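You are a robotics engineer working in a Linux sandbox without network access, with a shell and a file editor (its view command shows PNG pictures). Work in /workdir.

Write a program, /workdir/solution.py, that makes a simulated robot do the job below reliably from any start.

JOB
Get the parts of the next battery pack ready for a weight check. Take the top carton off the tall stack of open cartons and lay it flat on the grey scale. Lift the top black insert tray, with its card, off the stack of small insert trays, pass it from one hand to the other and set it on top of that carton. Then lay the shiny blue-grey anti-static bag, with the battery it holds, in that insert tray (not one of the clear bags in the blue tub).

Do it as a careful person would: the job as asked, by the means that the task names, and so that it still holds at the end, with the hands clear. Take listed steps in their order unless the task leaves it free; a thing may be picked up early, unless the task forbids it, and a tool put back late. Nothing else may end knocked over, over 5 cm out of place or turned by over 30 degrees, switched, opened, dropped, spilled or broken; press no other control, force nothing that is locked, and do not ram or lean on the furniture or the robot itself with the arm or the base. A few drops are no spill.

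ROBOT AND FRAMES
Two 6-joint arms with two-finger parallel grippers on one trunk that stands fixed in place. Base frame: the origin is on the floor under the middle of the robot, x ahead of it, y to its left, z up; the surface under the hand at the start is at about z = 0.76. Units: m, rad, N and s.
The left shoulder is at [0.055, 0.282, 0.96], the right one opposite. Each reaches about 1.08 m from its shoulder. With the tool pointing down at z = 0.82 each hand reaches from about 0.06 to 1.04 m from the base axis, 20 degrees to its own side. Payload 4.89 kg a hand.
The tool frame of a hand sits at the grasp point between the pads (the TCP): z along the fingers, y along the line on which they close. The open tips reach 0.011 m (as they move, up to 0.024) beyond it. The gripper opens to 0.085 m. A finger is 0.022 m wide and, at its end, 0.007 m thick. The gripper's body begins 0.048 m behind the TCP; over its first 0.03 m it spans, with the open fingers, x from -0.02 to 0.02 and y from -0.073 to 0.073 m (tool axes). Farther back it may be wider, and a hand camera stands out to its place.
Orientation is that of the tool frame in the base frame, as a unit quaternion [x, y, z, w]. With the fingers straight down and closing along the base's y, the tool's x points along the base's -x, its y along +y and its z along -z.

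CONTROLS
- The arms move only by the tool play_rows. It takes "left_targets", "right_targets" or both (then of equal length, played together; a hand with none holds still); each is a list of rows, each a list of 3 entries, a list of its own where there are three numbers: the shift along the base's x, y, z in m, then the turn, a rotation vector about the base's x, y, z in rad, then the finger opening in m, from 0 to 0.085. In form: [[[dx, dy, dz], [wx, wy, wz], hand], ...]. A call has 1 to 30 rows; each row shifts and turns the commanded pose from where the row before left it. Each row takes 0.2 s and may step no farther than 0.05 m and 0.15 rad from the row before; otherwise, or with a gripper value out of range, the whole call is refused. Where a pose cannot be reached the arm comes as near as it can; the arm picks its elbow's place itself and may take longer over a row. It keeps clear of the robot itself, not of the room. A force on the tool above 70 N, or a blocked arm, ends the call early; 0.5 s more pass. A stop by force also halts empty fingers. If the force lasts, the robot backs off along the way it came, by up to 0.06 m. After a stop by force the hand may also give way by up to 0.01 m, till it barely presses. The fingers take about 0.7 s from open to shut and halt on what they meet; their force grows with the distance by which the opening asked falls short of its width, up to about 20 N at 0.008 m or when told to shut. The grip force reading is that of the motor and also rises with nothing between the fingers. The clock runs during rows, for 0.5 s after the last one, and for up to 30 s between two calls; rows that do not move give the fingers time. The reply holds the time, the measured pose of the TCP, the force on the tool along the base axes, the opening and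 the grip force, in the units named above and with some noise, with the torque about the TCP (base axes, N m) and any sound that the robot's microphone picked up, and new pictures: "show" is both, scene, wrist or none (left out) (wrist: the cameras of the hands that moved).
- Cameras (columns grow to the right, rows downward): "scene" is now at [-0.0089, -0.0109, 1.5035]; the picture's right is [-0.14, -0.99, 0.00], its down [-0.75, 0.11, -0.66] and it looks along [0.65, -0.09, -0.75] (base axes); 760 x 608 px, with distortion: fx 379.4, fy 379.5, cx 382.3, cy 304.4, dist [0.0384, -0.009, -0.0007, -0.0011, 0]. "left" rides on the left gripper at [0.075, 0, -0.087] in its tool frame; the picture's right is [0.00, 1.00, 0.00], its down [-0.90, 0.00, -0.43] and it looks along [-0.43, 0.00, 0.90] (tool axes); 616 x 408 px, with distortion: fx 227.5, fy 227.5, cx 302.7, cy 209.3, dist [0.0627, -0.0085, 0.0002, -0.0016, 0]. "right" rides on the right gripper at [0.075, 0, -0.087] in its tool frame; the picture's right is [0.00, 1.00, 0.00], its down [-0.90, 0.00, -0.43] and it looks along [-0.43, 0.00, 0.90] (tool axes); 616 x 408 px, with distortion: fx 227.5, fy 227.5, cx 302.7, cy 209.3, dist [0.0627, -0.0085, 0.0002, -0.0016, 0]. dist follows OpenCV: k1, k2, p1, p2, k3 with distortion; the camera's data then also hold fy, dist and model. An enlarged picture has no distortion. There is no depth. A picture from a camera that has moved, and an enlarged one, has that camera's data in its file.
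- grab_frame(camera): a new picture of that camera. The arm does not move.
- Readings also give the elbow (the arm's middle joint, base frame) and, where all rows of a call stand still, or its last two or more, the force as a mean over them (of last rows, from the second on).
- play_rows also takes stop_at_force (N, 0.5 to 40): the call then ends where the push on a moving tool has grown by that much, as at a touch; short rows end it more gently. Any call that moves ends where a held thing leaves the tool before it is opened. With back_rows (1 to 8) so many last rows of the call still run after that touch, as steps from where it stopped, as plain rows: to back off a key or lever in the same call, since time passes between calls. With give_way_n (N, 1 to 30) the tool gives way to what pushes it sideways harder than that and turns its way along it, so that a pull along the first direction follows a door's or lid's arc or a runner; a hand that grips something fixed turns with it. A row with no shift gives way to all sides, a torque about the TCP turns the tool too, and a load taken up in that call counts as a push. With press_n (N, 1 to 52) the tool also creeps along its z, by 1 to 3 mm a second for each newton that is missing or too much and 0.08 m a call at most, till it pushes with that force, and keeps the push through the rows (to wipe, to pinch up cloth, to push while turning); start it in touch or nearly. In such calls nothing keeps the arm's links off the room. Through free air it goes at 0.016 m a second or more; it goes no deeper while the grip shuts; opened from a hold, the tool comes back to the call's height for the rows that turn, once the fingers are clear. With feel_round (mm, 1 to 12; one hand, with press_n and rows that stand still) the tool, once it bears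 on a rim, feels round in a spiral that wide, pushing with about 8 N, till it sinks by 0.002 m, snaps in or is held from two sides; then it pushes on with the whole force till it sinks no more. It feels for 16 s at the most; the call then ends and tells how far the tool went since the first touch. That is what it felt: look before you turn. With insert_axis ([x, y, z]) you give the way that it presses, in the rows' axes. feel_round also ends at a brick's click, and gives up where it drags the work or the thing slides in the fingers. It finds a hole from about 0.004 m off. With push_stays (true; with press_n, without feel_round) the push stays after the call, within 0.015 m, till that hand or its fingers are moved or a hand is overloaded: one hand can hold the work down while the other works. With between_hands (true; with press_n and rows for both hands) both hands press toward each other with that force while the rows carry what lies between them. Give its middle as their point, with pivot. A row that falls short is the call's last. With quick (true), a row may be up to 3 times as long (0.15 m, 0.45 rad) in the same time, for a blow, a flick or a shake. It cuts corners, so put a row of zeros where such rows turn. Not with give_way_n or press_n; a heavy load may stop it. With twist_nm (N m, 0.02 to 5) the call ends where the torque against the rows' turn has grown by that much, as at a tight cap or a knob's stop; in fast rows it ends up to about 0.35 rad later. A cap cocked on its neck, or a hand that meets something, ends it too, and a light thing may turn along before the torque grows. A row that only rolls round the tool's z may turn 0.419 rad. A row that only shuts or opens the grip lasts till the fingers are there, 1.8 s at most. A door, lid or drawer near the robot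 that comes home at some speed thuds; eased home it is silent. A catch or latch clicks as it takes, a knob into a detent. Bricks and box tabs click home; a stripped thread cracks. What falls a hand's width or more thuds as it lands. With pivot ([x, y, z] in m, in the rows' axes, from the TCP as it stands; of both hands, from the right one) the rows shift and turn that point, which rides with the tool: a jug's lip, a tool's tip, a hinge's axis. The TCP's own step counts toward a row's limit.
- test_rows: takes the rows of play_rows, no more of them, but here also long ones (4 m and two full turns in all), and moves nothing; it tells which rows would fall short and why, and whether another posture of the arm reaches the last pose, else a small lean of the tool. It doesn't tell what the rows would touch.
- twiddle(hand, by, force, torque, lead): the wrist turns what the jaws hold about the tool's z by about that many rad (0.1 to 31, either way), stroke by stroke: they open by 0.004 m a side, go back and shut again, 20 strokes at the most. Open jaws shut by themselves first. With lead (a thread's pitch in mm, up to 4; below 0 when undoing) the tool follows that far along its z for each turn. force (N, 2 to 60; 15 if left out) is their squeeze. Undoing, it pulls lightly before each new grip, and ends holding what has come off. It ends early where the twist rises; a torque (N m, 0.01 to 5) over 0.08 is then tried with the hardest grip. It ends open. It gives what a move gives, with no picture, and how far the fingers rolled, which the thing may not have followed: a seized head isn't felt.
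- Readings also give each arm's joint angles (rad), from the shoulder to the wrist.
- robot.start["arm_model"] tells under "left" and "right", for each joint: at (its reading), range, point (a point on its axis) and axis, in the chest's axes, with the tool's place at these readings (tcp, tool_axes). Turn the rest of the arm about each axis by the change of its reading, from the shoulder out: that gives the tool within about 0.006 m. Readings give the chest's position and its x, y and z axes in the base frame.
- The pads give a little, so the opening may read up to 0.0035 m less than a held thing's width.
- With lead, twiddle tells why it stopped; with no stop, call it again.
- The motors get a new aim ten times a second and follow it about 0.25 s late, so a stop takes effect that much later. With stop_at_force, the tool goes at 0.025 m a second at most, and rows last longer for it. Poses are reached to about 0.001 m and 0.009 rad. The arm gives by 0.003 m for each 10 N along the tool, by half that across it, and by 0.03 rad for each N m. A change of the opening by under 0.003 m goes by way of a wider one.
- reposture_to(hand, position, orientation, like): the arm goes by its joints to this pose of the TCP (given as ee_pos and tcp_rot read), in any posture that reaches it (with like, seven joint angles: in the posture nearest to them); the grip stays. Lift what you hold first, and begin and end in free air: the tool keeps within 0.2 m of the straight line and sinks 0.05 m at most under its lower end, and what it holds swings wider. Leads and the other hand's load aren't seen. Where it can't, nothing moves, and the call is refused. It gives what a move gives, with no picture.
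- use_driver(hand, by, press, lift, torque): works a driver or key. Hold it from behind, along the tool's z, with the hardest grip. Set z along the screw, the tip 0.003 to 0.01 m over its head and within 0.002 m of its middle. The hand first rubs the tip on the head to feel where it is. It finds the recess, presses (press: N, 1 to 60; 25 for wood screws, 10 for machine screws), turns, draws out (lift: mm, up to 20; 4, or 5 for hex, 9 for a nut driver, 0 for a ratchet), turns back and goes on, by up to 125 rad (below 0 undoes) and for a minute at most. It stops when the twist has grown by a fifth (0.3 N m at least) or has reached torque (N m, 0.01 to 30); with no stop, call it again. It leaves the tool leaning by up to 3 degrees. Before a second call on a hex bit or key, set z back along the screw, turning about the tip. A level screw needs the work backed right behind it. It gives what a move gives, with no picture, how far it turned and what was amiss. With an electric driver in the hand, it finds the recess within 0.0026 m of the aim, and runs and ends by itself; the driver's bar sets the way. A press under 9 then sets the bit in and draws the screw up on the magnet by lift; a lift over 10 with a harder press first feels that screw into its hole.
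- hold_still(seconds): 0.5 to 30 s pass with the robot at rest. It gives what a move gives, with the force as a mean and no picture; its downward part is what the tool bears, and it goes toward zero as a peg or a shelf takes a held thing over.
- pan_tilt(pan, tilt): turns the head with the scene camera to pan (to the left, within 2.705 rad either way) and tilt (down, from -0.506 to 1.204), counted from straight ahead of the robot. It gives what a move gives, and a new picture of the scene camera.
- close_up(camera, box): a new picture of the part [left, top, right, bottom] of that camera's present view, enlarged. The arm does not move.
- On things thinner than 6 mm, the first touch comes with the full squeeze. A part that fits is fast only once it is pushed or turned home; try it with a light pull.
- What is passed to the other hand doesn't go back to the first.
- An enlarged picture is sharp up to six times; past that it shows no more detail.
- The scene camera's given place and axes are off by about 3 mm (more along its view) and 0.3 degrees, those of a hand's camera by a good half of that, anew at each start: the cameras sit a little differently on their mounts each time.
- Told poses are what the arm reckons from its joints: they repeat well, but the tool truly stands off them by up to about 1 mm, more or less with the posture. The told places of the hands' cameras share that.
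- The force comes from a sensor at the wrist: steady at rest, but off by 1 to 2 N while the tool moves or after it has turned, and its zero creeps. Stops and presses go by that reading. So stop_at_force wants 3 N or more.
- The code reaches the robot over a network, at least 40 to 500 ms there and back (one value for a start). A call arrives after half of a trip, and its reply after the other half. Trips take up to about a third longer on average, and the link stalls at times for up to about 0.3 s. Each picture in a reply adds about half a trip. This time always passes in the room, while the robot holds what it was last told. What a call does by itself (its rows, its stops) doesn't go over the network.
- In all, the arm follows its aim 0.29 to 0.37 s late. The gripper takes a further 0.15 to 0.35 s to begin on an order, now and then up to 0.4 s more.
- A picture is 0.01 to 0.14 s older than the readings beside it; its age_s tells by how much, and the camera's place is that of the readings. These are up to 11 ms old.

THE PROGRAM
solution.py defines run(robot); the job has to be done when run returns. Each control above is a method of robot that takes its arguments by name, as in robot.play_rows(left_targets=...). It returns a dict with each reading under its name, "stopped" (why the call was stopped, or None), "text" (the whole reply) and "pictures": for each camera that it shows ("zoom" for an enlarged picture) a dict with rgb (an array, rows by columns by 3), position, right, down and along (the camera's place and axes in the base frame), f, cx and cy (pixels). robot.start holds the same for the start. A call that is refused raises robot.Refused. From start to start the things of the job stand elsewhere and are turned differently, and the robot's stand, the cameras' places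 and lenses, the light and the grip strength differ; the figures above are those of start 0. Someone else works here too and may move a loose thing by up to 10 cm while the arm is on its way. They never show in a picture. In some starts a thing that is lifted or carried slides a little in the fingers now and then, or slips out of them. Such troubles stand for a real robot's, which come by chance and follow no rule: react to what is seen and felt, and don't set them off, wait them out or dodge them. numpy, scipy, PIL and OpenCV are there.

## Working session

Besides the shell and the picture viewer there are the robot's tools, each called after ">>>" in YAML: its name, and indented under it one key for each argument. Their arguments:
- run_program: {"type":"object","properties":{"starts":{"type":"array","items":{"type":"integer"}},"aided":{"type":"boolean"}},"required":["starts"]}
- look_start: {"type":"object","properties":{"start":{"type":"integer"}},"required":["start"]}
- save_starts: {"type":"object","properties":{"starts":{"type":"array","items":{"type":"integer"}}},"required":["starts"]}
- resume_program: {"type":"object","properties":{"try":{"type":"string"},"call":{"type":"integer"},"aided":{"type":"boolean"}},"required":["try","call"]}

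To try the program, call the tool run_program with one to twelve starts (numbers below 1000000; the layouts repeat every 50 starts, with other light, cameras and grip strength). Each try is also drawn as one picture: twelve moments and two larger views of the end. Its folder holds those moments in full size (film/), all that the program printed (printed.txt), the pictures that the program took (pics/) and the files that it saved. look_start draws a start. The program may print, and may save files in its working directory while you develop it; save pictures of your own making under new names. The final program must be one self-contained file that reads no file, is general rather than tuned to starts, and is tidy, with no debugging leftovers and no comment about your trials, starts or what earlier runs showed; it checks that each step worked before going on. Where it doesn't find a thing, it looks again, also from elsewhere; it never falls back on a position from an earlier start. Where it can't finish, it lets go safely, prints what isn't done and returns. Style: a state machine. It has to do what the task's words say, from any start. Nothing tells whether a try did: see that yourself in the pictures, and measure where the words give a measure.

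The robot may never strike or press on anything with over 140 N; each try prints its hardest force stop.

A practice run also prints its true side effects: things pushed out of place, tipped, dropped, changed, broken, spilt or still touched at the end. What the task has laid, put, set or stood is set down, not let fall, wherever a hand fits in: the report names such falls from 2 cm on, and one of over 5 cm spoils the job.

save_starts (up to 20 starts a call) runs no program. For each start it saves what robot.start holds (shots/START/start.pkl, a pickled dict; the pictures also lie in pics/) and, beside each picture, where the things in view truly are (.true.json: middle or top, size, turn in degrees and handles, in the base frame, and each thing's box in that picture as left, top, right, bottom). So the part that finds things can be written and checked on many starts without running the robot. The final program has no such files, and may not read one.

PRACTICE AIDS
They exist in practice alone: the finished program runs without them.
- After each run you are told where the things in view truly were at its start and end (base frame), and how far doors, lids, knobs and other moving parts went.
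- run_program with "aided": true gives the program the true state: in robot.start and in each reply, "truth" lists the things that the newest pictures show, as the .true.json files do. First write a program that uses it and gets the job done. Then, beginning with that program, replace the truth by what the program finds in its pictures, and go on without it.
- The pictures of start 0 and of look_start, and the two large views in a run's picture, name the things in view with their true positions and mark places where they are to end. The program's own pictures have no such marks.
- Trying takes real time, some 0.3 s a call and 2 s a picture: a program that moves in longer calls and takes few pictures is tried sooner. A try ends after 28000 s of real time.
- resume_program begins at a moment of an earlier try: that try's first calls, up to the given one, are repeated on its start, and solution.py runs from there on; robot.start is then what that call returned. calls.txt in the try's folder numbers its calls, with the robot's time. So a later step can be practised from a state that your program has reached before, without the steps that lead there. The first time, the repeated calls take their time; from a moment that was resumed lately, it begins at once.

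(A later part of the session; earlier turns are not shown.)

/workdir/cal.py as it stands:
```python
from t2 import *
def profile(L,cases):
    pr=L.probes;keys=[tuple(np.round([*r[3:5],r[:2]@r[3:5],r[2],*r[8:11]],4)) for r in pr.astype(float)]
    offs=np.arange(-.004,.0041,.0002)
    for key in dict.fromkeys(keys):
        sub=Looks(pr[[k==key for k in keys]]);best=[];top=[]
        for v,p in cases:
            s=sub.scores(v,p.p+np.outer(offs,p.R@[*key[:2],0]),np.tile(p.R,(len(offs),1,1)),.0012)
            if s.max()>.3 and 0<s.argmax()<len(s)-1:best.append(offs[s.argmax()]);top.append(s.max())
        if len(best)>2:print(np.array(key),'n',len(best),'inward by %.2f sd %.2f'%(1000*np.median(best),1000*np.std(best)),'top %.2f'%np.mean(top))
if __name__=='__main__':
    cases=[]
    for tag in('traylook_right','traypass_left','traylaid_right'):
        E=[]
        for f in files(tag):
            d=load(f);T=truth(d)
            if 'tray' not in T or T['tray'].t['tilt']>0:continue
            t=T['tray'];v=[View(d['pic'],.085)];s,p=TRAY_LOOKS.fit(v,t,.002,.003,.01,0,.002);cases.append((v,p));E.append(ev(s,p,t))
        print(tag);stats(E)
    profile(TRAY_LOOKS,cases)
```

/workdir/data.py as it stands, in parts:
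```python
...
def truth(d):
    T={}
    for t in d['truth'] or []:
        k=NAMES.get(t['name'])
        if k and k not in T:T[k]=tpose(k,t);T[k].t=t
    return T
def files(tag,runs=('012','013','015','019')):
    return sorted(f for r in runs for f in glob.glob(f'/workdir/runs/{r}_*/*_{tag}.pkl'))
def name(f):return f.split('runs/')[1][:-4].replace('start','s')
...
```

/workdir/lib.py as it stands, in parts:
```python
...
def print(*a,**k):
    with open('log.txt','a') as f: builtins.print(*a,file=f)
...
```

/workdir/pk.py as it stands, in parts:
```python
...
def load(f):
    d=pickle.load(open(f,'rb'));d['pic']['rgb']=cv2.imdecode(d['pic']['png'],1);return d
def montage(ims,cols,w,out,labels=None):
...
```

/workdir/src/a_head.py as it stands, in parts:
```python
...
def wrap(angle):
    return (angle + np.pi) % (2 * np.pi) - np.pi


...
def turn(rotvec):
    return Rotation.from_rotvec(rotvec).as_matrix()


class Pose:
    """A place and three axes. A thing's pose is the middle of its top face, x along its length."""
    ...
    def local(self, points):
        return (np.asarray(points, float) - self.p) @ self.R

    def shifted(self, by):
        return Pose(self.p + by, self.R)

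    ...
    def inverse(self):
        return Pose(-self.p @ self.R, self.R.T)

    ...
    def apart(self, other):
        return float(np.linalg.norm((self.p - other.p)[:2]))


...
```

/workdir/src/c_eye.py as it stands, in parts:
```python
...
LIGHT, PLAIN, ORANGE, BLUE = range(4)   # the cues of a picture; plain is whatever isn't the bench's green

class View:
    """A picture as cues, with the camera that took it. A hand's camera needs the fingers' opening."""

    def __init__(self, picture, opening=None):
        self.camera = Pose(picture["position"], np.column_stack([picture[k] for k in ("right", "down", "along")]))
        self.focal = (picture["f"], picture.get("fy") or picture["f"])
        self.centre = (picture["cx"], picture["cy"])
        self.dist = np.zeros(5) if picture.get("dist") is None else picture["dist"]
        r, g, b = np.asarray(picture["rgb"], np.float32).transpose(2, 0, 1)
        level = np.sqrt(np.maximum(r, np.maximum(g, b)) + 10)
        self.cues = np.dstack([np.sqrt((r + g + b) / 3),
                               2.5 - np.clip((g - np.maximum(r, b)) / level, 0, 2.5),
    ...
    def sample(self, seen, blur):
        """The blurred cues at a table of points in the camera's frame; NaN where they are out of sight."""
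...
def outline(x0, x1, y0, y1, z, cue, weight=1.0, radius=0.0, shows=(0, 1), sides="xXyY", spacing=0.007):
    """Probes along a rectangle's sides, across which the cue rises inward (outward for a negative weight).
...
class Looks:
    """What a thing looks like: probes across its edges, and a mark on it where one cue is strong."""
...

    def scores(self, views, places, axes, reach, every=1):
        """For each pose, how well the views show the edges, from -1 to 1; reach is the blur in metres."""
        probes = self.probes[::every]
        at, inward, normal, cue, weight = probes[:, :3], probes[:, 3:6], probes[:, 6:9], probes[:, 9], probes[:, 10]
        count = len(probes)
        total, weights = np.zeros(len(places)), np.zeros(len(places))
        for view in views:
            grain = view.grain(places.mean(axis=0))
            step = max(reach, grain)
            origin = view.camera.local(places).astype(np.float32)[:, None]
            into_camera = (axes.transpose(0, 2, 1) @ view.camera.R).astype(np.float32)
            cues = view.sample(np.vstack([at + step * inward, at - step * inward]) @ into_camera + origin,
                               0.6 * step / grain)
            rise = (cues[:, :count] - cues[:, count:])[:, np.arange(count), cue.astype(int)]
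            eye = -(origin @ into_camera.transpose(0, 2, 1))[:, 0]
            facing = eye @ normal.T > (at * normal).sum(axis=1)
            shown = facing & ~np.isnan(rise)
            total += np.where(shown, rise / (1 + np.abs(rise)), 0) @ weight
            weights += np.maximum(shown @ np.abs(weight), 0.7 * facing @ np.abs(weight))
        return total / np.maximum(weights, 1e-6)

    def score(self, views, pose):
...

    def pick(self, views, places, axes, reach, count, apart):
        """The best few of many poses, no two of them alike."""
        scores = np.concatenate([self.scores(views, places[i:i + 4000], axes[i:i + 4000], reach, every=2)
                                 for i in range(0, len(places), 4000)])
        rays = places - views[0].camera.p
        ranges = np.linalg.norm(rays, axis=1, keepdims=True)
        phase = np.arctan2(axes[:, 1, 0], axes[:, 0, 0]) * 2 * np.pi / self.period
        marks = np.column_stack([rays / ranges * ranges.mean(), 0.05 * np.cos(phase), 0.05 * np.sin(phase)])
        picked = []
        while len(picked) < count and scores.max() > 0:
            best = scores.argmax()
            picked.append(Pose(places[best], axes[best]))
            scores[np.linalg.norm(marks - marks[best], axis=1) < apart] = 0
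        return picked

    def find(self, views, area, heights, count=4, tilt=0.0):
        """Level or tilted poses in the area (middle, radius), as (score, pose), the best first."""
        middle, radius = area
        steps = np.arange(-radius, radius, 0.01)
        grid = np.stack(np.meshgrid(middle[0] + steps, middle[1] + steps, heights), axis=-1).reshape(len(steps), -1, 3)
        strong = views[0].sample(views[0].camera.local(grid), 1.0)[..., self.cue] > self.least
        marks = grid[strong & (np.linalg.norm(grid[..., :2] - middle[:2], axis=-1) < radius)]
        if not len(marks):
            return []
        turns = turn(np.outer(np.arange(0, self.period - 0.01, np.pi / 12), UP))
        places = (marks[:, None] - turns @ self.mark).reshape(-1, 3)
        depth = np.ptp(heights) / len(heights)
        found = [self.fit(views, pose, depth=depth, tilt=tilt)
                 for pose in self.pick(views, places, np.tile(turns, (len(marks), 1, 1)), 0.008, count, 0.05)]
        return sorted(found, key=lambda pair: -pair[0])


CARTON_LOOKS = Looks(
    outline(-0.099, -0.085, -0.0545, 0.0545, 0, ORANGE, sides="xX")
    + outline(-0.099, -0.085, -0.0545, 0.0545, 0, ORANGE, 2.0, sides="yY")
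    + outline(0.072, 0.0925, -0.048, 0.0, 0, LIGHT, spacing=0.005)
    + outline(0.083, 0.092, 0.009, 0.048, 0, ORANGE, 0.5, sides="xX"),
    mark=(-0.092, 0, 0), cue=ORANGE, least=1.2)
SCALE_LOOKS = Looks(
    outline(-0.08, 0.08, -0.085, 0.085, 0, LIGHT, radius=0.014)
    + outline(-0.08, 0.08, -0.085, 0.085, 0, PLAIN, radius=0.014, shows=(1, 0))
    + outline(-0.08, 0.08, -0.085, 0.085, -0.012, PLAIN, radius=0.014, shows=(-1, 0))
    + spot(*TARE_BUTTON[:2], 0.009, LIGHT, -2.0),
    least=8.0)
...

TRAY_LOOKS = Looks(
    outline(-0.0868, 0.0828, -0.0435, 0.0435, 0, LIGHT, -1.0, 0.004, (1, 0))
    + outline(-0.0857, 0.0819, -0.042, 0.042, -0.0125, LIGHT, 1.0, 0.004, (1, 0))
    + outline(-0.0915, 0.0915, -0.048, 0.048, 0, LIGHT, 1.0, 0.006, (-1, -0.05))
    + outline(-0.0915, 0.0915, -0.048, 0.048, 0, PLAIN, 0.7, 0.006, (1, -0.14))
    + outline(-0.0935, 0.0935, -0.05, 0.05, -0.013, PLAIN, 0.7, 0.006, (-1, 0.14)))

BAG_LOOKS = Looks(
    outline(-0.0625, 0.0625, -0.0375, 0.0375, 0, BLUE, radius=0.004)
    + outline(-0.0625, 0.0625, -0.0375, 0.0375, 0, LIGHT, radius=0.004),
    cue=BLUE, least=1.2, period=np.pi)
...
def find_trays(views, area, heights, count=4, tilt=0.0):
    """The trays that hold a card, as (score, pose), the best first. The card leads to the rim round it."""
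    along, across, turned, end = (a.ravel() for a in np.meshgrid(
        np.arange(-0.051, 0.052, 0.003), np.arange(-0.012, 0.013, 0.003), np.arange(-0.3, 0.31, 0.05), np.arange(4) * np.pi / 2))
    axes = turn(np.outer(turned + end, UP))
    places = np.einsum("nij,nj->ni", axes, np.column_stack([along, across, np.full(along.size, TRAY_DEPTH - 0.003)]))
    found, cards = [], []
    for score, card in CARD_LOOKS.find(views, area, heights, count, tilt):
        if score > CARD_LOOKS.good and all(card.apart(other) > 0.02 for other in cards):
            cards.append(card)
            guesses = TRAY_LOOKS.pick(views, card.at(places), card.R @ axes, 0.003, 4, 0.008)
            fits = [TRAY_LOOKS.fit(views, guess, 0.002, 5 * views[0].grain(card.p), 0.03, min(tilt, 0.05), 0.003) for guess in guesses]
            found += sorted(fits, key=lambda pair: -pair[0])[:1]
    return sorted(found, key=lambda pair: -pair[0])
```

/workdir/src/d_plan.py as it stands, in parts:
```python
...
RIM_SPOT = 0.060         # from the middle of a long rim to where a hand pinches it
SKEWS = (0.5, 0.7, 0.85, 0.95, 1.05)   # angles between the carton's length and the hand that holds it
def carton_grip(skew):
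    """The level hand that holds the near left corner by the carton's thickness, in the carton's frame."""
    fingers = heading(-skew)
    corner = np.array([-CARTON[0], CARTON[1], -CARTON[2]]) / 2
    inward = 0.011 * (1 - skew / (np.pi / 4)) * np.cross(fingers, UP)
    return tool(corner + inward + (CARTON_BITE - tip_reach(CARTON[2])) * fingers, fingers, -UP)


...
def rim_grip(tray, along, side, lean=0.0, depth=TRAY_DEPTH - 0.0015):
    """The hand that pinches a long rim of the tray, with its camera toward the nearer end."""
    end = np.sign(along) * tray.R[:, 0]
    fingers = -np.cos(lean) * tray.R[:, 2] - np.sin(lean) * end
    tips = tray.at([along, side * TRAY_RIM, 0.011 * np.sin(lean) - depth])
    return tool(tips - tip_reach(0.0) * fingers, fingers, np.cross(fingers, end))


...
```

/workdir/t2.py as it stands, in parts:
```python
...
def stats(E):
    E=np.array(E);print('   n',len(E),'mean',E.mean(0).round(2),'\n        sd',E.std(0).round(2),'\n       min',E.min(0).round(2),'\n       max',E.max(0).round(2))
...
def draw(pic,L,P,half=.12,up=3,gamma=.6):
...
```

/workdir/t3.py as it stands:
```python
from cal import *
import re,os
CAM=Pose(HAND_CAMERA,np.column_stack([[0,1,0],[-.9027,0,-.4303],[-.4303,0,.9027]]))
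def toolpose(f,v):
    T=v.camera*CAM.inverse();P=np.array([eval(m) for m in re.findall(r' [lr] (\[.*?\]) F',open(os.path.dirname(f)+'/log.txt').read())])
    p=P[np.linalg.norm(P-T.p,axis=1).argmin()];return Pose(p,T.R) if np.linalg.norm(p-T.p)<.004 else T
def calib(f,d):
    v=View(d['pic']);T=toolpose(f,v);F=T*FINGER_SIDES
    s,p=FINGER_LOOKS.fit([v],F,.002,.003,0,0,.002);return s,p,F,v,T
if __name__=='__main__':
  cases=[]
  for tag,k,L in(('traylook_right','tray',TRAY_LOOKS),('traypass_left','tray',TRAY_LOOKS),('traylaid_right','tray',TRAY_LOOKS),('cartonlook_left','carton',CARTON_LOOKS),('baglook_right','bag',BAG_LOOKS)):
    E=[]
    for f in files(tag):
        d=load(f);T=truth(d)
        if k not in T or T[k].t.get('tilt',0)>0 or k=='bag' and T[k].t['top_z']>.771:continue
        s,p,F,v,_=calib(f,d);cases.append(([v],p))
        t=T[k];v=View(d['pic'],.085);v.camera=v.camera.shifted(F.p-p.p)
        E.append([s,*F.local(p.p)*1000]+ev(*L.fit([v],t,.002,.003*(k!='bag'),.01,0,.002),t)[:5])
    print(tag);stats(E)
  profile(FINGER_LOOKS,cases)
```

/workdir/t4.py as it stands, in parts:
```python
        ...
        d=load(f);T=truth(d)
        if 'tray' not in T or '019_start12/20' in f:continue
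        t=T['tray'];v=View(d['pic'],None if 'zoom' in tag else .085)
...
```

View /workdir/v/m.png

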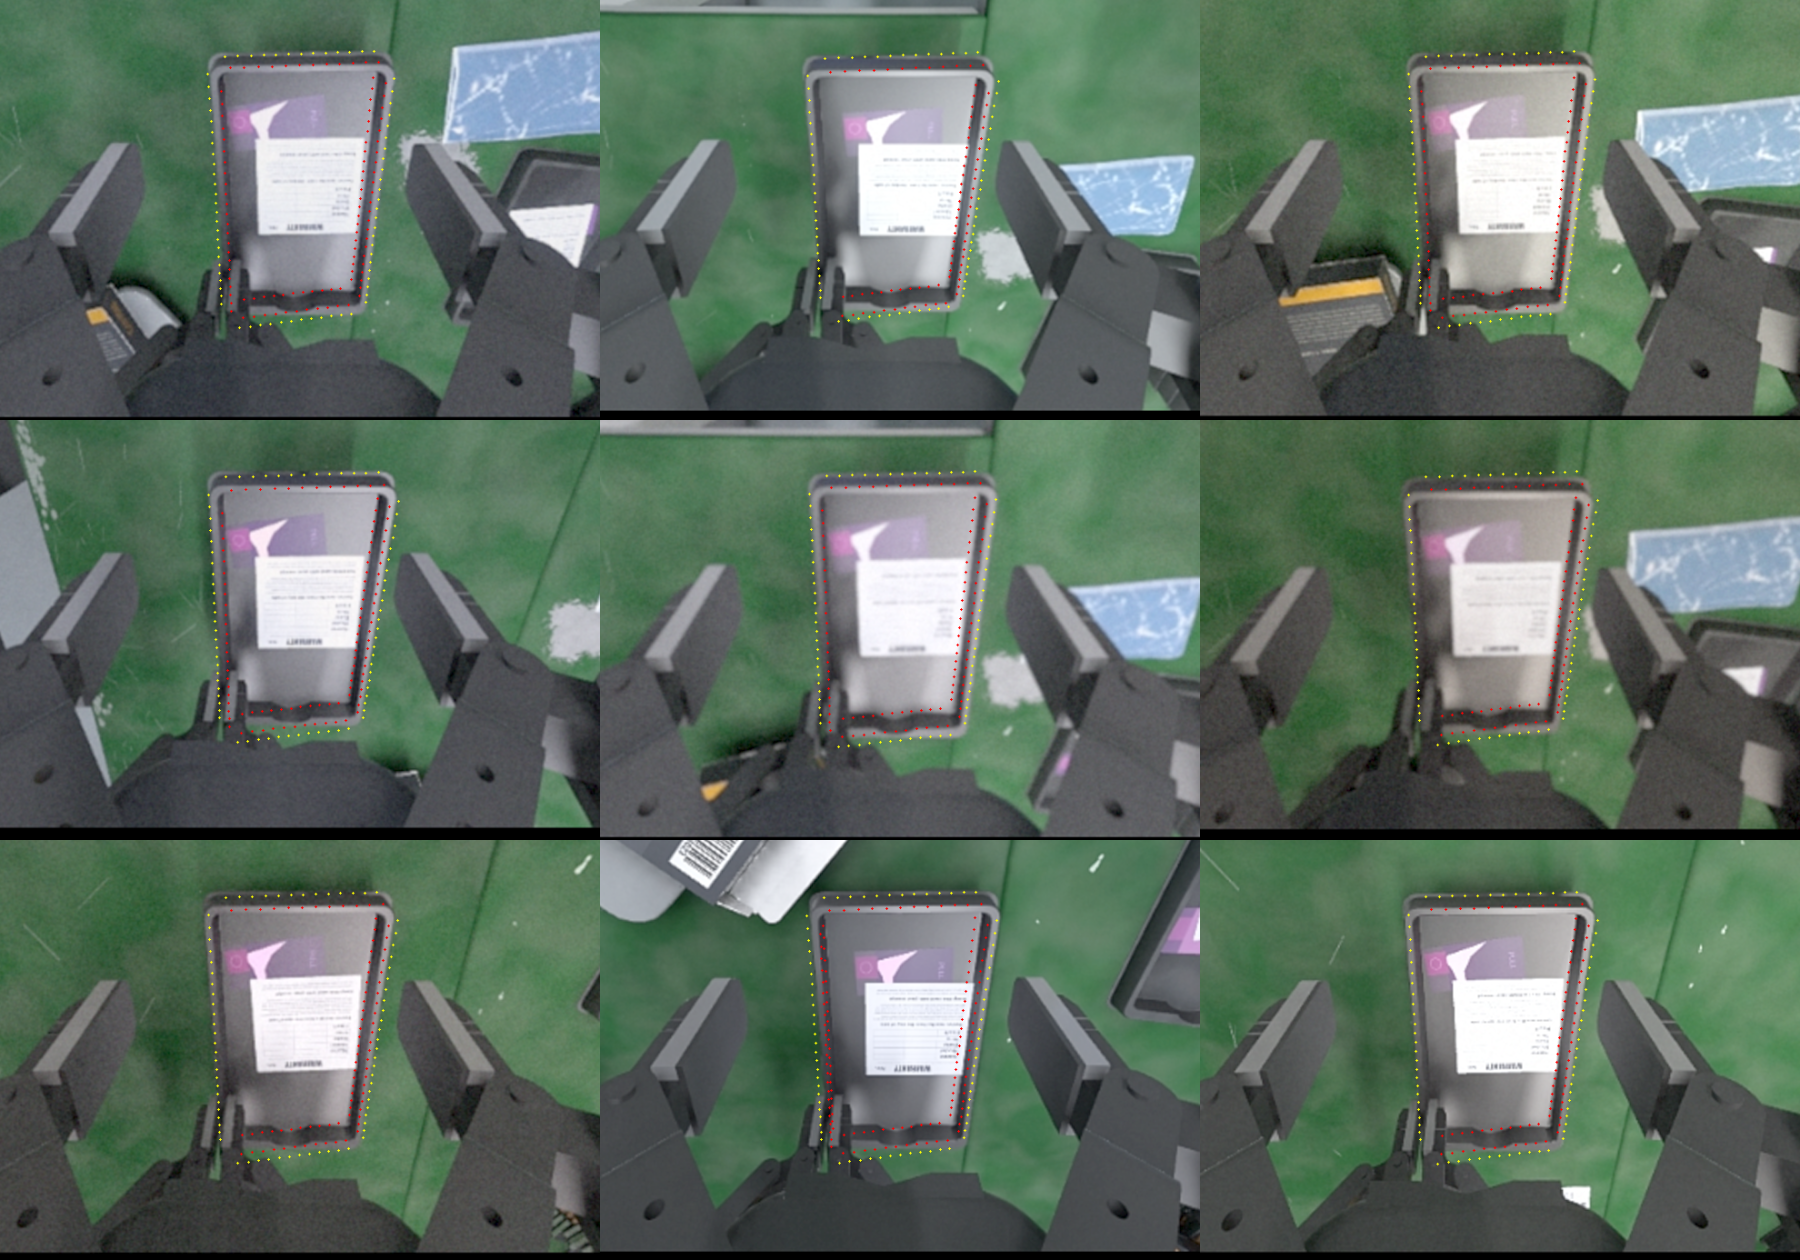

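```bash
cd /workdir; python3 - <<'E'
s=open('src/c_eye.py').read()
old=s[s.index("    def scores(self"):s.index("    def pick(")]
new='''    def scores(self, views, places, axes, reach, every=1, alike=False):
        """For each pose, how well the views show the edges, from -1 to 1; reach is the blur in metres.

        Poses that are alike are all judged by the same edges.
        """
        probes = self.probes[::every]
        at, inward, normal, cue, weight = probes[:, :3], probes[:, 3:6], probes[:, 6:9], probes[:, 9], probes[:, 10]
        count = len(probes)
        total, weights = np.zeros(len(places)), np.zeros(len(places))
        for view in views:
            grain = view.grain(places.mean(axis=0))
            step = max(reach, grain)
            origin = view.camera.local(places).astype(np.float32)[:, None]
            into_camera = (axes.transpose(0, 2, 1) @ view.camera.R).astype(np.float32)
            cues = view.sample(np.vstack([at + step * inward, at - step * inward]) @ into_camera + origin,
                               0.6 * step / grain)
            rise = (cues[:, :count] - cues[:, count:])[:, np.arange(count), cue.astype(int)]
            eye = -(origin @ into_camera.transpose(0, 2, 1))[:, 0]
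            facing = (eye.mean(axis=0) if alike else eye) @ normal.T > (at * normal).sum(axis=1)
            shown = facing & ~np.isnan(rise)
            total += np.where(shown, rise / (1 + np.abs(rise)), 0) @ weight
            weights += np.maximum(shown @ np.abs(weight), 0.7 * facing @ np.abs(weight))
        return total / np.maximum(weights, 1e-6)

    def fit(self, views, guess, spread, reach=0.005):
        """The best pose near the guess, as (score, pose).

        The spread says how freely it moves: along its length, its width and the line of sight, then about its axes.
        """
        random = np.random.default_rng(0)
        ray = guess.p - views[0].camera.p
        ways = np.array([guess.R[:, 0], guess.R[:, 1], ray / np.linalg.norm(ray)])
        mean, shape = np.zeros(6), np.eye(6)
        for blur in np.maximum(reach * 0.85 ** np.arange(20), SHARPEST):
            trials = mean + random.standard_normal((120, 6)) @ np.linalg.cholesky(shape).T
            moves = trials * spread
            scores = self.scores(views, guess.p + moves[:, :3] @ ways, guess.R @ turn(moves[:, 3:]), blur, alike=True)
            best = trials[np.argsort(-scores)[:14]] - mean
            mean, shape = mean + best.mean(axis=0), 0.35 * shape + 0.65 * best.T @ best / len(best)
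        move = mean * spread
        pose = Pose(guess.p + move[:3] @ ways, guess.R @ turn(move[3:]))
        return float(self.scores(views, pose.p[None], pose.R[None], SHARPEST)[0]), pose

'''
s=s.replace(old,new)
s=s.replace("""        found = [self.fit(views, pose, depth=depth, tilt=tilt)
                 for pose in self.pick(views, places, np.tile(turns, (len(marks), 1, 1)), 0.008, count, 0.05)]
        return sorted(found, key=lambda pair: -pair[0])
""","""        guesses = self.pick(views, places, np.tile(turns, (len(marks), 1, 1)), 0.008, count, 0.05)
        return best_first(self.fit(views, pose, (0.006, 0.006, depth, tilt, tilt, 0.08)) for pose in guesses)
""")
s=s.replace("green\n\n\nclass View","green\nSHARPEST = 0.0012                       # the least blur with which edges are judged (m)\n\n\ndef best_first(scored):\n    return sorted(scored, key=lambda pair: -pair[0])\n\n\nclass View")
old=s[s.index("            fits = [TRAY_LOOKS"):]
new='''            spread = (0.002, 0.002, 5 * views[0].grain(card.p), min(tilt, 0.05), min(tilt, 0.05), 0.03)
            found += best_first(TRAY_LOOKS.fit(views, guess, spread, 0.003) for guess in guesses)[:1]
    return best_first(found)


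'''
s=s.replace(old,new)
old=s[s.index("TRAY_LOOKS = Looks("):s.index("BAG_LOOKS =")]
new='''TRAY_LOOKS = Looks(
    outline(-0.0848, 0.0848, -0.0435, 0.0435, 0, LIGHT, -1.0, 0.004, (1, 0))
    + outline(-0.0838, 0.0838, -0.042, 0.042, -0.0125, LIGHT, 1.0, 0.004, (1, 0))
    + outline(-0.0893, 0.0933, -0.048, 0.048, 0, LIGHT, 1.0, 0.006, (-1, -0.05))
    + outline(-0.0893, 0.0933, -0.048, 0.048, 0, PLAIN, 0.7, 0.006, (1, -0.14))
    + outline(-0.0915, 0.0955, -0.05, 0.05, -0.013, PLAIN, 0.7, 0.006, (-1, 0.14)))

'''
s=s.replace(old,new)
open('src/c_eye.py','w').write(s)
s=open('t3.py').read().replace("F,.002,.003,0,0,.002)","F,(.002,.002,.003,0,0,0),.002)");open('t3.py','w').write(s)
E
cat > t5.py <<'E'
from t3 import *
def mount(f,h):
    g=sorted(glob.glob(os.path.dirname(f)+('/*traylook_right.pkl' if h=='right' else '/*cartonlook_left.pkl')))[0]
    s,p,F,v,T=calib(g,load(g));return (F.p-p.p)@T.R
def hview(f,d,w):
    v=View(d['pic'],w);T=toolpose(f,v);v.camera=v.camera.shifted(T.R@mount(f,f.split('_')[-1][:-4]));return v,T
if __name__=='__main__':
  for tag in('trayheld_right','trayleft_left','trayhover_left'):
    E=[]
    for f in files(tag):
        d=load(f);T=truth(d)
        if 'tray' not in T or '019_start12' in f:continue
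        t=T['tray'];v,H=hview(f,d,.005)
        g=H*rim_grip(Pose([0,0,0]),RIM_SPOT if 'right' in tag else -RIM_SPOT,-1).inverse()
        if g.apart(t)>.03:continue
        s,p=TRAY_LOOKS.fit([v],g,(.003,.001,.003,.005,.06,.005),.004)
        e=ev(s,p,t);E.append(e)
        if t.t['tilt']>0:print(name(f),t.t['tilt'],np.round(e,2))
    print(tag);stats(E)
  E=[]
  for f in files('scalehover_left',('015','019')):
        d=load(f);T=truth(d);t=T['scale'];v,H=hview(f,d,.02)
        r=SCALE_LOOKS.find([v],(t.p+[.03,.02,0],.13),[.778]);print(name(f),' | '.join('%.2f %s'%(s,err(p,t)) for s,p in r[:3]))
        d=load(f.replace('09_','10_').replace('_left','_zoom'));c=truth(d)['carton'];v=View(d['pic'])
        g=min([H*carton_grip(k).inverse() for k in SKEWS],key=c.apart);s,p=CARTON_LOOKS.fit([v],g,(.008,.008,0,0,0,.08),.008)
        print('     held %.2f'%s,err(p,g),'true',np.degrees(wrap(c.yaw-np.pi/2-np.arctan2(-g.R[1,1],-g.R[0,1]))).round(1),(g.local(c.p)*1000).round())
  for f in files('baglook_right')+files('baglaid_right',('019',)):
        d=load(f);T=truth(d);t=T['bag'];v,H=hview(f,d,.085);s,p=BAG_LOOKS.fit([v],t,(.004,.004,0,0,0,.05))
        ys=np.linspace(-.025,.025,21);xs=np.arange(.05,.072,.0005);out=[]
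        for e in(-1,1):
            P=p.at(np.stack([*np.meshgrid(e*xs,ys),np.zeros((21,len(xs)))],-1));c=v.sample(v.camera.local(P),.5)
            l=c[...,LIGHT];k=np.argmin(np.diff(l,axis=1)[:,12:],axis=1)+12;i=np.arange(21)
            out.append(np.median(np.max([l[i,k-j] for j in(1,2,3,4,5)],axis=0)-l[i,k-11]))
        print(name(f),t.t['top_z'],'%.2f'%s,err(p,t),np.round(out,2))
E
python3 t5.py
```

```text
012_s0/15_trayheld_right 3 [ 0.29 -0.36  0.03 -1.69  0.71  2.53]
013_s4/15_trayheld_right 2 [  0.29  -7.86  14.55 -20.46  -0.67   2.79]
013_s6/15_trayheld_right 2 [ 0.3  -2.67  4.16 -6.91 -0.28  1.41]
019_s9/16_trayheld_right 5 [ 0.25 -4.14  5.2  -9.83 -1.6  -1.08]
trayheld_right
   n 18 mean [ 0.25 -2.74  3.21 -7.27 -1.51  3.88] 
        sd [0.03 1.68 3.33 4.11 0.97 2.08] 
       min [  0.2   -7.86   0.03 -20.46  -2.87  -1.08] 
       max [ 0.32 -0.36 14.55 -1.69  0.71  7.9 ]
012_s0/20_trayleft_left 3 [ 0.23 -1.9  -0.52 -4.54  1.28 -0.44]
013_s4/20_trayleft_left 2 [ 0.23 -1.7   2.12 -4.98  1.51  0.7 ]
013_s6/20_trayleft_left 2 [ 0.24 -3.8   0.77 -6.67  1.39  0.92]
019_s9/21_trayleft_left 5 [  0.2    2.76   9.19 -14.74  -0.21   1.29]
trayleft_left
   n 18 mean [ 0.25 -1.82  1.21 -5.62  1.13  2.9 ] 
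        sd [0.03 1.67 2.12 2.98 0.67 1.69] 
       min [  0.2   -4.25  -0.63 -14.74  -0.42  -0.44] 
       max [ 0.35  2.76  9.19 -1.41  1.87  6.26]
012_s0/21_trayhover_left 3 [  0.34  -0.09   3.44 -10.49   1.11  -0.09]
013_s6/21_trayhover_left 2 [  0.26   0.51   7.96 -12.87  -0.74   0.48]
019_s13/22_trayhover_left 3 [  0.23   2.85   9.7  -15.46   1.06   3.72]
019_s29/22_trayhover_left 1 [ 0.24  0.87  5.52 -9.18  1.03  1.83]
019_s9/22_trayhover_left 8 [ 0.18 -2.81  0.8  -6.11 -3.19  2.63]
trayhover_left
   n 17 mean [  0.27   0.48   6.13 -10.63   0.07   1.93] 
        sd [0.05 1.45 3.13 2.76 1.16 1.11] 
       min [  0.18  -2.81   0.8  -15.46  -3.19  -0.09] 
       max [ 0.34  2.85 10.74 -6.11  2.33  4.67]
015_s10/09_scalehover_left 0.43 [1 0 0] -0.6 | 0.38 [1 0 0] +179.4 | 0.35 [1 5 0] -90.7
     held 0.58 [2 3 0] +0.6 true 0.1 [-1.  3. -0.]
015_s11/09_scalehover_left 0.58 [0 0 0] +0.3 | 0.53 [ 0 -3  0] +180.0 | 0.28 [ 6 -5  0] -89.7
     held 0.63 [5 0 0] +0.3 true -0.3 [-1.  1. -0.]
015_s22/09_scalehover_left 0.54 [ 2 -3  0] -0.4 | 0.48 [ 2 -3  0] +179.7 | 0.41 [ 7 -7  0] +89.7
     held 0.49 [-7  8  0] -0.1 true 0.0 [-1.  2. -2.]
015_s8/09_scalehover_left 0.53 [0 0 0] +0.6 | 0.48 [0 0 0] -179.5 | 0.42 [ 0 -5  0] +90.2
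     held 0.63 [-4  0  0] +0.3 true -0.2 [-1.  3. -1.]
019_s12/09_scalehover_left 0.43 [0 1 0] +0.1 | 0.37 [0 1 0] -179.7 | 0.33 [ 1 -5  0] +89.8
     held 0.53 [ 6 -4  0] -5.5 true -1.9 [-0. -3. -1.]
019_s13/09_scalehover_left 0.57 [-1  0  0] -0.6 | 0.50 [-1  1  0] +179.8 | 0.36 [0 5 0] -89.6
     held 0.56 [ 3 -1  0] +0.6 true -0.2 [-2.  1. -1.]
019_s14/09_scalehover_left 0.59 [-2 -1  0] +0.1 | 0.51 [-2 -1  0] -179.8 | 0.39 [3 4 0] -89.7
     held 0.61 [6 3 0] +0.1 true -0.1 [-2.  1. -1.]
019_s20/09_scalehover_left 0.35 [-1  0  0] +0.3 | 0.35 [-1 -1  0] -179.7 | 0.31 [-4  4  0] -89.1
     held 0.58 [13  3  0] +0.0 true -0.3 [-2.  2. -1.]
019_s29/09_scalehover_left 0.41 [1 0 0] +180.0 | 0.41 [ 1 -5  0] +89.5 | 0.40 [ 1 -5  0] -90.5
     held 0.61 [ 4 -4  0] +0.2 true 0.2 [-1.  2. -1.]
019_s9/09_scalehover_left 0.40 [ 1 -1  0] -0.6 | 0.40 [ 1 -1  0] +179.3 | 0.37 [-4  4  0] +89.7
     held 0.55 [11 -3  0] +0.1 true -0.1 [-0.  2. -0.]
012_s0/25_baglook_right 0.77 0.68 [ 0 -2  0] +0.0 [2.13 0.13]
012_s16/25_baglook_right 0.77 0.62 [-1 -1  0] -0.1 [2.74 0.22]
013_s1/25_baglook_right 0.77 0.65 [ 0 -1  0] -0.2 [2.96 0.25]
013_s2/25_baglook_right 0.77 0.63 [-3  0  0] -0.2 [2.94 0.64]
013_s3/28_baglook_right 0.77 0.60 [-1  1  0] -0.1 [3.08 0.51]
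013_s5/25_baglook_right 0.77 0.69 [0 1 0] -0.1 [3.   0.26]
013_s6/25_baglook_right 0.77 0.62 [-2 -1  0] -0.1 [2.46 0.26]
013_s7/25_baglook_right 0.77 0.60 [-2  1  0] +0.1 [3.16 0.59]
013_s7/30_baglook_right 0.796 0.23 [  0 -13   0] +14.4 [ 2.3  -0.22]
013_s7/35_baglook_right 0.795 0.25 [ 1 12  0] -12.2 [ 3.48 -0.  ]
015_s10/29_baglook_right 0.77 0.62 [-4  2  0] -0.0 [2.82 0.33]
015_s11/26_baglook_right 0.77 0.67 [0 1 0] -0.0 [3.11 0.18]
015_s22/26_baglook_right 0.77 0.60 [0 0 0] -0.1 [3.07 0.31]
015_s22/31_baglook_right 0.79 0.23 [-3 12  0] -8.5 [0.37 1.14]
015_s22/36_baglook_right 0.79 0.24 [-3 11  0] -8.0 [2.03 0.71]
015_s8/26_baglook_right 0.77 0.58 [-1  0  0] -0.1 [3.07 0.42]
019_s13/26_baglook_right 0.77 0.62 [ 0 -1  0] +0.0 [2.53 0.21]
019_s14/26_baglook_right 0.77 0.67 [-1 -2  0] +0.0 [2.85 0.31]
019_s20/26_baglook_right 0.77 0.65 [ 0 -1  0] -0.1 [2.51 0.58]
019_s29/26_baglook_right 0.77 0.64 [0 0 0] -0.2 [3.24 0.38]
019_s9/26_baglook_right 0.77 0.63 [-1  2  0] -0.1 [2.94 0.32]
019_s13/34_baglaid_right 0.821 0.46 [0 0 0] -2.6 [0.51 0.43]
019_s14/34_baglaid_right 0.82 0.32 [2 1 0] -2.1 [ 2.13 -0.11]
019_s20/34_baglaid_right 0.824 0.31 [ 5 -2  0] +3.5 [2.58 0.08]
019_s29/34_baglaid_right 0.821 0.35 [3 0 0] -0.2 [1.75 0.1 ]
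019_s9/34_baglaid_right 0.828 0.34 [-5  5  0] -2.7 [ 0.98 -0.43]
```

```bash
cd /workdir; python3 - <<'E'
s=open('src/c_eye.py').read()
old=s[s.index("    def fit(self"):s.index("    def pick(")]
new='''    def fit(self, views, guess, spread, reach=0.005, frame=None):
        """The best pose near the guess, as (score, pose).

        The spread says how freely it shifts along and turns about a frame's axes. If no frame is
        given, they are its own, but that the third shift is along the line of sight.
        """
        ray = guess.p - views[0].camera.p
        ways = frame.R.T if frame else np.array([guess.R[:, 0], guess.R[:, 1], ray / np.linalg.norm(ray)])
        frame = frame or guess
        inner = frame.inverse() * guess

        def moved(moves):
            axes = frame.R @ turn(moves[:, 3:])
            return frame.p + moves[:, :3] @ ways + axes @ inner.p, axes @ inner.R

        random = np.random.default_rng(0)
        mean, shape = np.zeros(6), np.eye(6)
        for blur in np.maximum(reach * 0.85 ** np.arange(20), SHARPEST):
            trials = mean + random.standard_normal((120, 6)) @ np.linalg.cholesky(shape).T
            best = trials[np.argsort(-self.scores(views, *moved(trials * spread), blur, alike=True))[:14]] - mean
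            mean, shape = mean + best.mean(axis=0), 0.35 * shape + 0.65 * best.T @ best / len(best)
        place, axes = moved(mean[None] * spread)
        return float(self.scores(views, place, axes, SHARPEST)[0]), Pose(place[0], axes[0])

'''
s=s.replace(old,new)
s=s.replace('''            facing = (eye.mean(axis=0) if alike else eye) @ normal.T > (at * normal).sum(axis=1)
            shown = facing & ~np.isnan(rise)
            total += np.where(shown, rise / (1 + np.abs(rise)), 0) @ weight
''','''            facing = eye @ normal.T > (at * normal).sum(axis=1)
            shown = facing & ~np.isnan(rise)
            if alike:
                facing, shown = facing.mean(axis=0) > 0.5, shown.mean(axis=0) > 0.7
            total += (shown * np.nan_to_num(rise / (1 + np.abs(rise)))) @ weight
''')
open('src/c_eye.py','w').write(s)
E
cat > t6.py <<'E'
from t5 import *
ims=[]
for tag in('trayheld_right','trayleft_left','trayhover_left','traypass_left'):
    E=[]
    for f in files(tag):
        d=load(f);T=truth(d)
        if 'tray' not in T or '019_start12' in f:continue
        t=T['tray'];v,H=hview(f,d,.085 if 'pass' in tag else .005);vs=[v]
        if 'pass' in tag:
            f2=sorted(glob.glob(os.path.dirname(f)+'/*trayheld2_right.pkl'))[-1];v2,H=hview(f2,load(f2),.005);vs=[v,v2]
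        g=H*rim_grip(Pose([0,0,0]),RIM_SPOT+.002 if 'right' in tag or 'pass' in tag else -RIM_SPOT+.002,-1).inverse()
        if g.apart(t)>.03:continue
        s,p=TRAY_LOOKS.fit(vs,g,(.002,.0005,.0015,0,.07,0),.004,H*Pose([0,0,.02]))
        e=ev(s,p,t);E.append(e)
        if t.t['tilt']>0:print(name(f),t.t['tilt'],np.round(e,2))
        if t.t['tilt']>2:ims.append(draw(d['pic'],TRAY_LOOKS,p,.19,2))
    print(tag);stats(E)
montage(ims[:9],3,600,'v/m.png')
E
python3 t6.py
```

```text
012_s0/15_trayheld_right 3 [ 0.29 -0.47  0.74 -1.59  0.18  2.42]
013_s4/15_trayheld_right 2 [ 0.3  -3.13  3.7  -5.66  0.11  0.55]
013_s6/15_trayheld_right 2 [ 0.29 -0.71  0.66 -1.03  0.07 -0.07]
019_s9/16_trayheld_right 5 [ 0.32 -1.48 -0.24  0.    0.21  0.01]
trayheld_right
   n 18 mean [ 0.3  -1.27  0.24 -0.47 -0.03  0.51] 
        sd [0.02 0.68 0.97 1.5  0.19 0.67] 
       min [ 0.27 -3.13 -1.05 -5.66 -0.33 -0.07] 
       max [ 0.34 -0.25  3.7   1.73  0.25  2.42]
012_s0/20_trayleft_left 3 [ 0.31 -2.6  -1.82 -0.93  0.03 -0.39]
013_s4/20_trayleft_left 2 [ 0.31 -2.26  1.03 -2.08 -0.03 -0.07]
013_s6/20_trayleft_left 2 [ 0.31 -4.66 -0.77 -2.79  0.03 -0.81]
019_s9/21_trayleft_left 5 [ 0.21 -2.1  -0.64 -1.47  0.15 -0.44]
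trayleft_left
   n 18 mean [ 0.31 -2.81 -0.6  -1.1   0.03  0.3 ] 
        sd [0.03 1.05 0.98 0.98 0.13 0.6 ] 
       min [ 0.21 -4.71 -2.7  -2.79 -0.17 -0.81] 
       max [ 0.34 -0.99  1.03  0.83  0.27  1.42]
012_s0/21_trayhover_left 3 [ 0.33 -1.7   0.28 -4.46 -0.07 -1.35]
013_s6/21_trayhover_left 2 [ 0.28 -3.42  0.3  -2.51 -0.25 -0.34]
019_s13/22_trayhover_left 3 [  0.19   2.35   6.93 -10.74  -0.17   1.75]
019_s29/22_trayhover_left 1 [ 0.23  0.12  3.63 -6.68  0.14  0.87]
019_s9/22_trayhover_left 8 [ 0.18 -4.89 -2.58 -0.86  0.06  2.48]
trayhover_left
   n 17 mean [ 0.27 -1.05  2.99 -6.08 -0.07  0.72] 
        sd [0.04 1.69 3.2  3.2  0.16 1.  ] 
       min [  0.18  -4.89  -2.58 -12.05  -0.33  -1.35] 
       max [ 0.33  2.35  8.98 -0.58  0.18  2.48]
012_s0/16_traypass_left 3 [ 0.44 -2.22 -1.44 -2.5   0.18 -0.3 ]
013_s4/16_traypass_left 2 [ 0.48 -2.19  0.4  -1.4   0.11 -0.28]
013_s6/16_traypass_left 2 [ 0.39 -3.09  0.06 -1.48  0.08  0.23]
019_s9/17_traypass_left 5 [ 0.38 -1.33 -0.9  -0.94  0.21 -1.03]
traypass_left
   n 18 mean [ 0.45 -2.06 -0.48 -1.46 -0.01  0.22] 
        sd [0.03 0.4  0.77 0.79 0.18 0.53] 
       min [ 0.38 -3.09 -1.84 -2.64 -0.31 -1.03] 
       max [ 0.49 -1.33  1.28 -0.05  0.24  1.21]
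```

```bash
cd /workdir; python3 - <<'E'
s=open('src/c_eye.py').read()
s=s.replace('''            best = trials[np.argsort(-self.scores(views, *moved(trials * spread), blur, alike=True))[:14]] - mean
''','''            costs = 0.001 * (trials ** 2).sum(axis=1) - self.scores(views, *moved(trials * spread), blur, alike=True)
            best = trials[np.argsort(costs)[:14]] - mean
''')
open('src/c_eye.py','w').write(s)
s=open('t6.py').read()
s=s.replace("(.002,.0005,.0015,0,.07,0)","(.0015,0,.001,0,.07,0)").replace("if t.t['tilt']>2:ims","if t.t['tilt']>2:d['pic']['rgb'][v.hidden,2]=60;ims").replace("p,.19,2","p.shifted(-.03*p.R[:,0]*(1 if 'left' in tag else -1)),.19,2")
open('t6.py','w').write(s)
E
python3 t6.py
```

```text
012_s0/15_trayheld_right 3 [ 0.28 -1.    0.02  0.57  0.18  0.27]
013_s4/15_trayheld_right 2 [ 0.28 -1.29 -0.67  0.75  0.11 -0.63]
013_s6/15_trayheld_right 2 [ 0.28 -0.4  -0.51  0.81  0.07 -0.97]
019_s9/16_trayheld_right 5 [ 0.32 -1.35 -0.5   0.23  0.21 -0.07]
trayheld_right
   n 18 mean [ 0.3  -1.04 -0.5   0.62 -0.03  0.27] 
        sd [0.02 0.39 0.45 0.64 0.19 0.6 ] 
       min [ 0.25 -1.82 -1.4  -1.04 -0.32 -0.97] 
       max [ 0.34 -0.35  0.12  1.75  0.25  1.31]
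012_s0/20_trayleft_left 3 [ 0.3  -2.16 -0.79 -2.25  0.03 -0.51]
013_s4/20_trayleft_left 2 [ 0.31 -2.67  0.02 -0.97 -0.03 -0.15]
013_s6/20_trayleft_left 2 [ 0.31 -4.39 -0.29 -3.23  0.03 -0.74]
019_s9/21_trayleft_left 5 [ 0.2  -2.17 -0.91 -0.94  0.15 -0.59]
trayleft_left
   n 18 mean [ 0.31 -2.68 -0.32 -1.39  0.03  0.32] 
        sd [0.03 1.06 0.52 1.31 0.13 0.65] 
       min [ 0.2  -4.39 -0.98 -3.23 -0.17 -0.74] 
       max [ 0.34 -0.7   1.1   1.48  0.27  1.48]
012_s0/21_trayhover_left 3 [ 0.32 -2.12 -0.67 -3.2  -0.07 -1.25]
013_s6/21_trayhover_left 2 [ 0.28 -3.45  0.19 -2.2  -0.25 -0.45]
019_s13/22_trayhover_left 3 [ 0.2  -1.37 -0.19 -2.03 -0.17  1.53]
019_s29/22_trayhover_left 1 [ 0.23 -1.93 -0.56 -2.46  0.14  1.15]
019_s9/22_trayhover_left 8 [ 0.18 -3.92 -1.28 -1.55  0.06  1.61]
trayhover_left
   n 17 mean [ 0.26 -2.62 -0.46 -1.71 -0.07  0.5 ] 
        sd [0.04 0.88 0.74 1.11 0.16 0.74] 
       min [ 0.18 -4.18 -1.53 -4.11 -0.34 -1.25] 
       max [ 0.32 -0.84  1.64  0.18  0.18  1.61]
012_s0/16_traypass_left 3 [ 0.37 -2.66  0.01 -0.38  0.18 -0.11]
013_s4/16_traypass_left 2 [ 0.44 -2.2  -0.68 -0.23  0.11 -0.34]
013_s6/16_traypass_left 2 [ 0.4  -3.05 -0.52 -3.53  0.08  0.34]
019_s9/17_traypass_left 5 [ 0.37 -1.44 -0.51 -1.1   0.21 -0.79]
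traypass_left
   n 18 mean [ 0.41 -2.07 -0.57 -1.19 -0.01  0.27] 
        sd [0.05 0.44 0.51 1.04 0.18 0.54] 
       min [ 0.31 -3.05 -1.55 -3.53 -0.31 -0.79] 
       max [ 0.48 -1.44  0.11  0.05  0.24  1.49]
```

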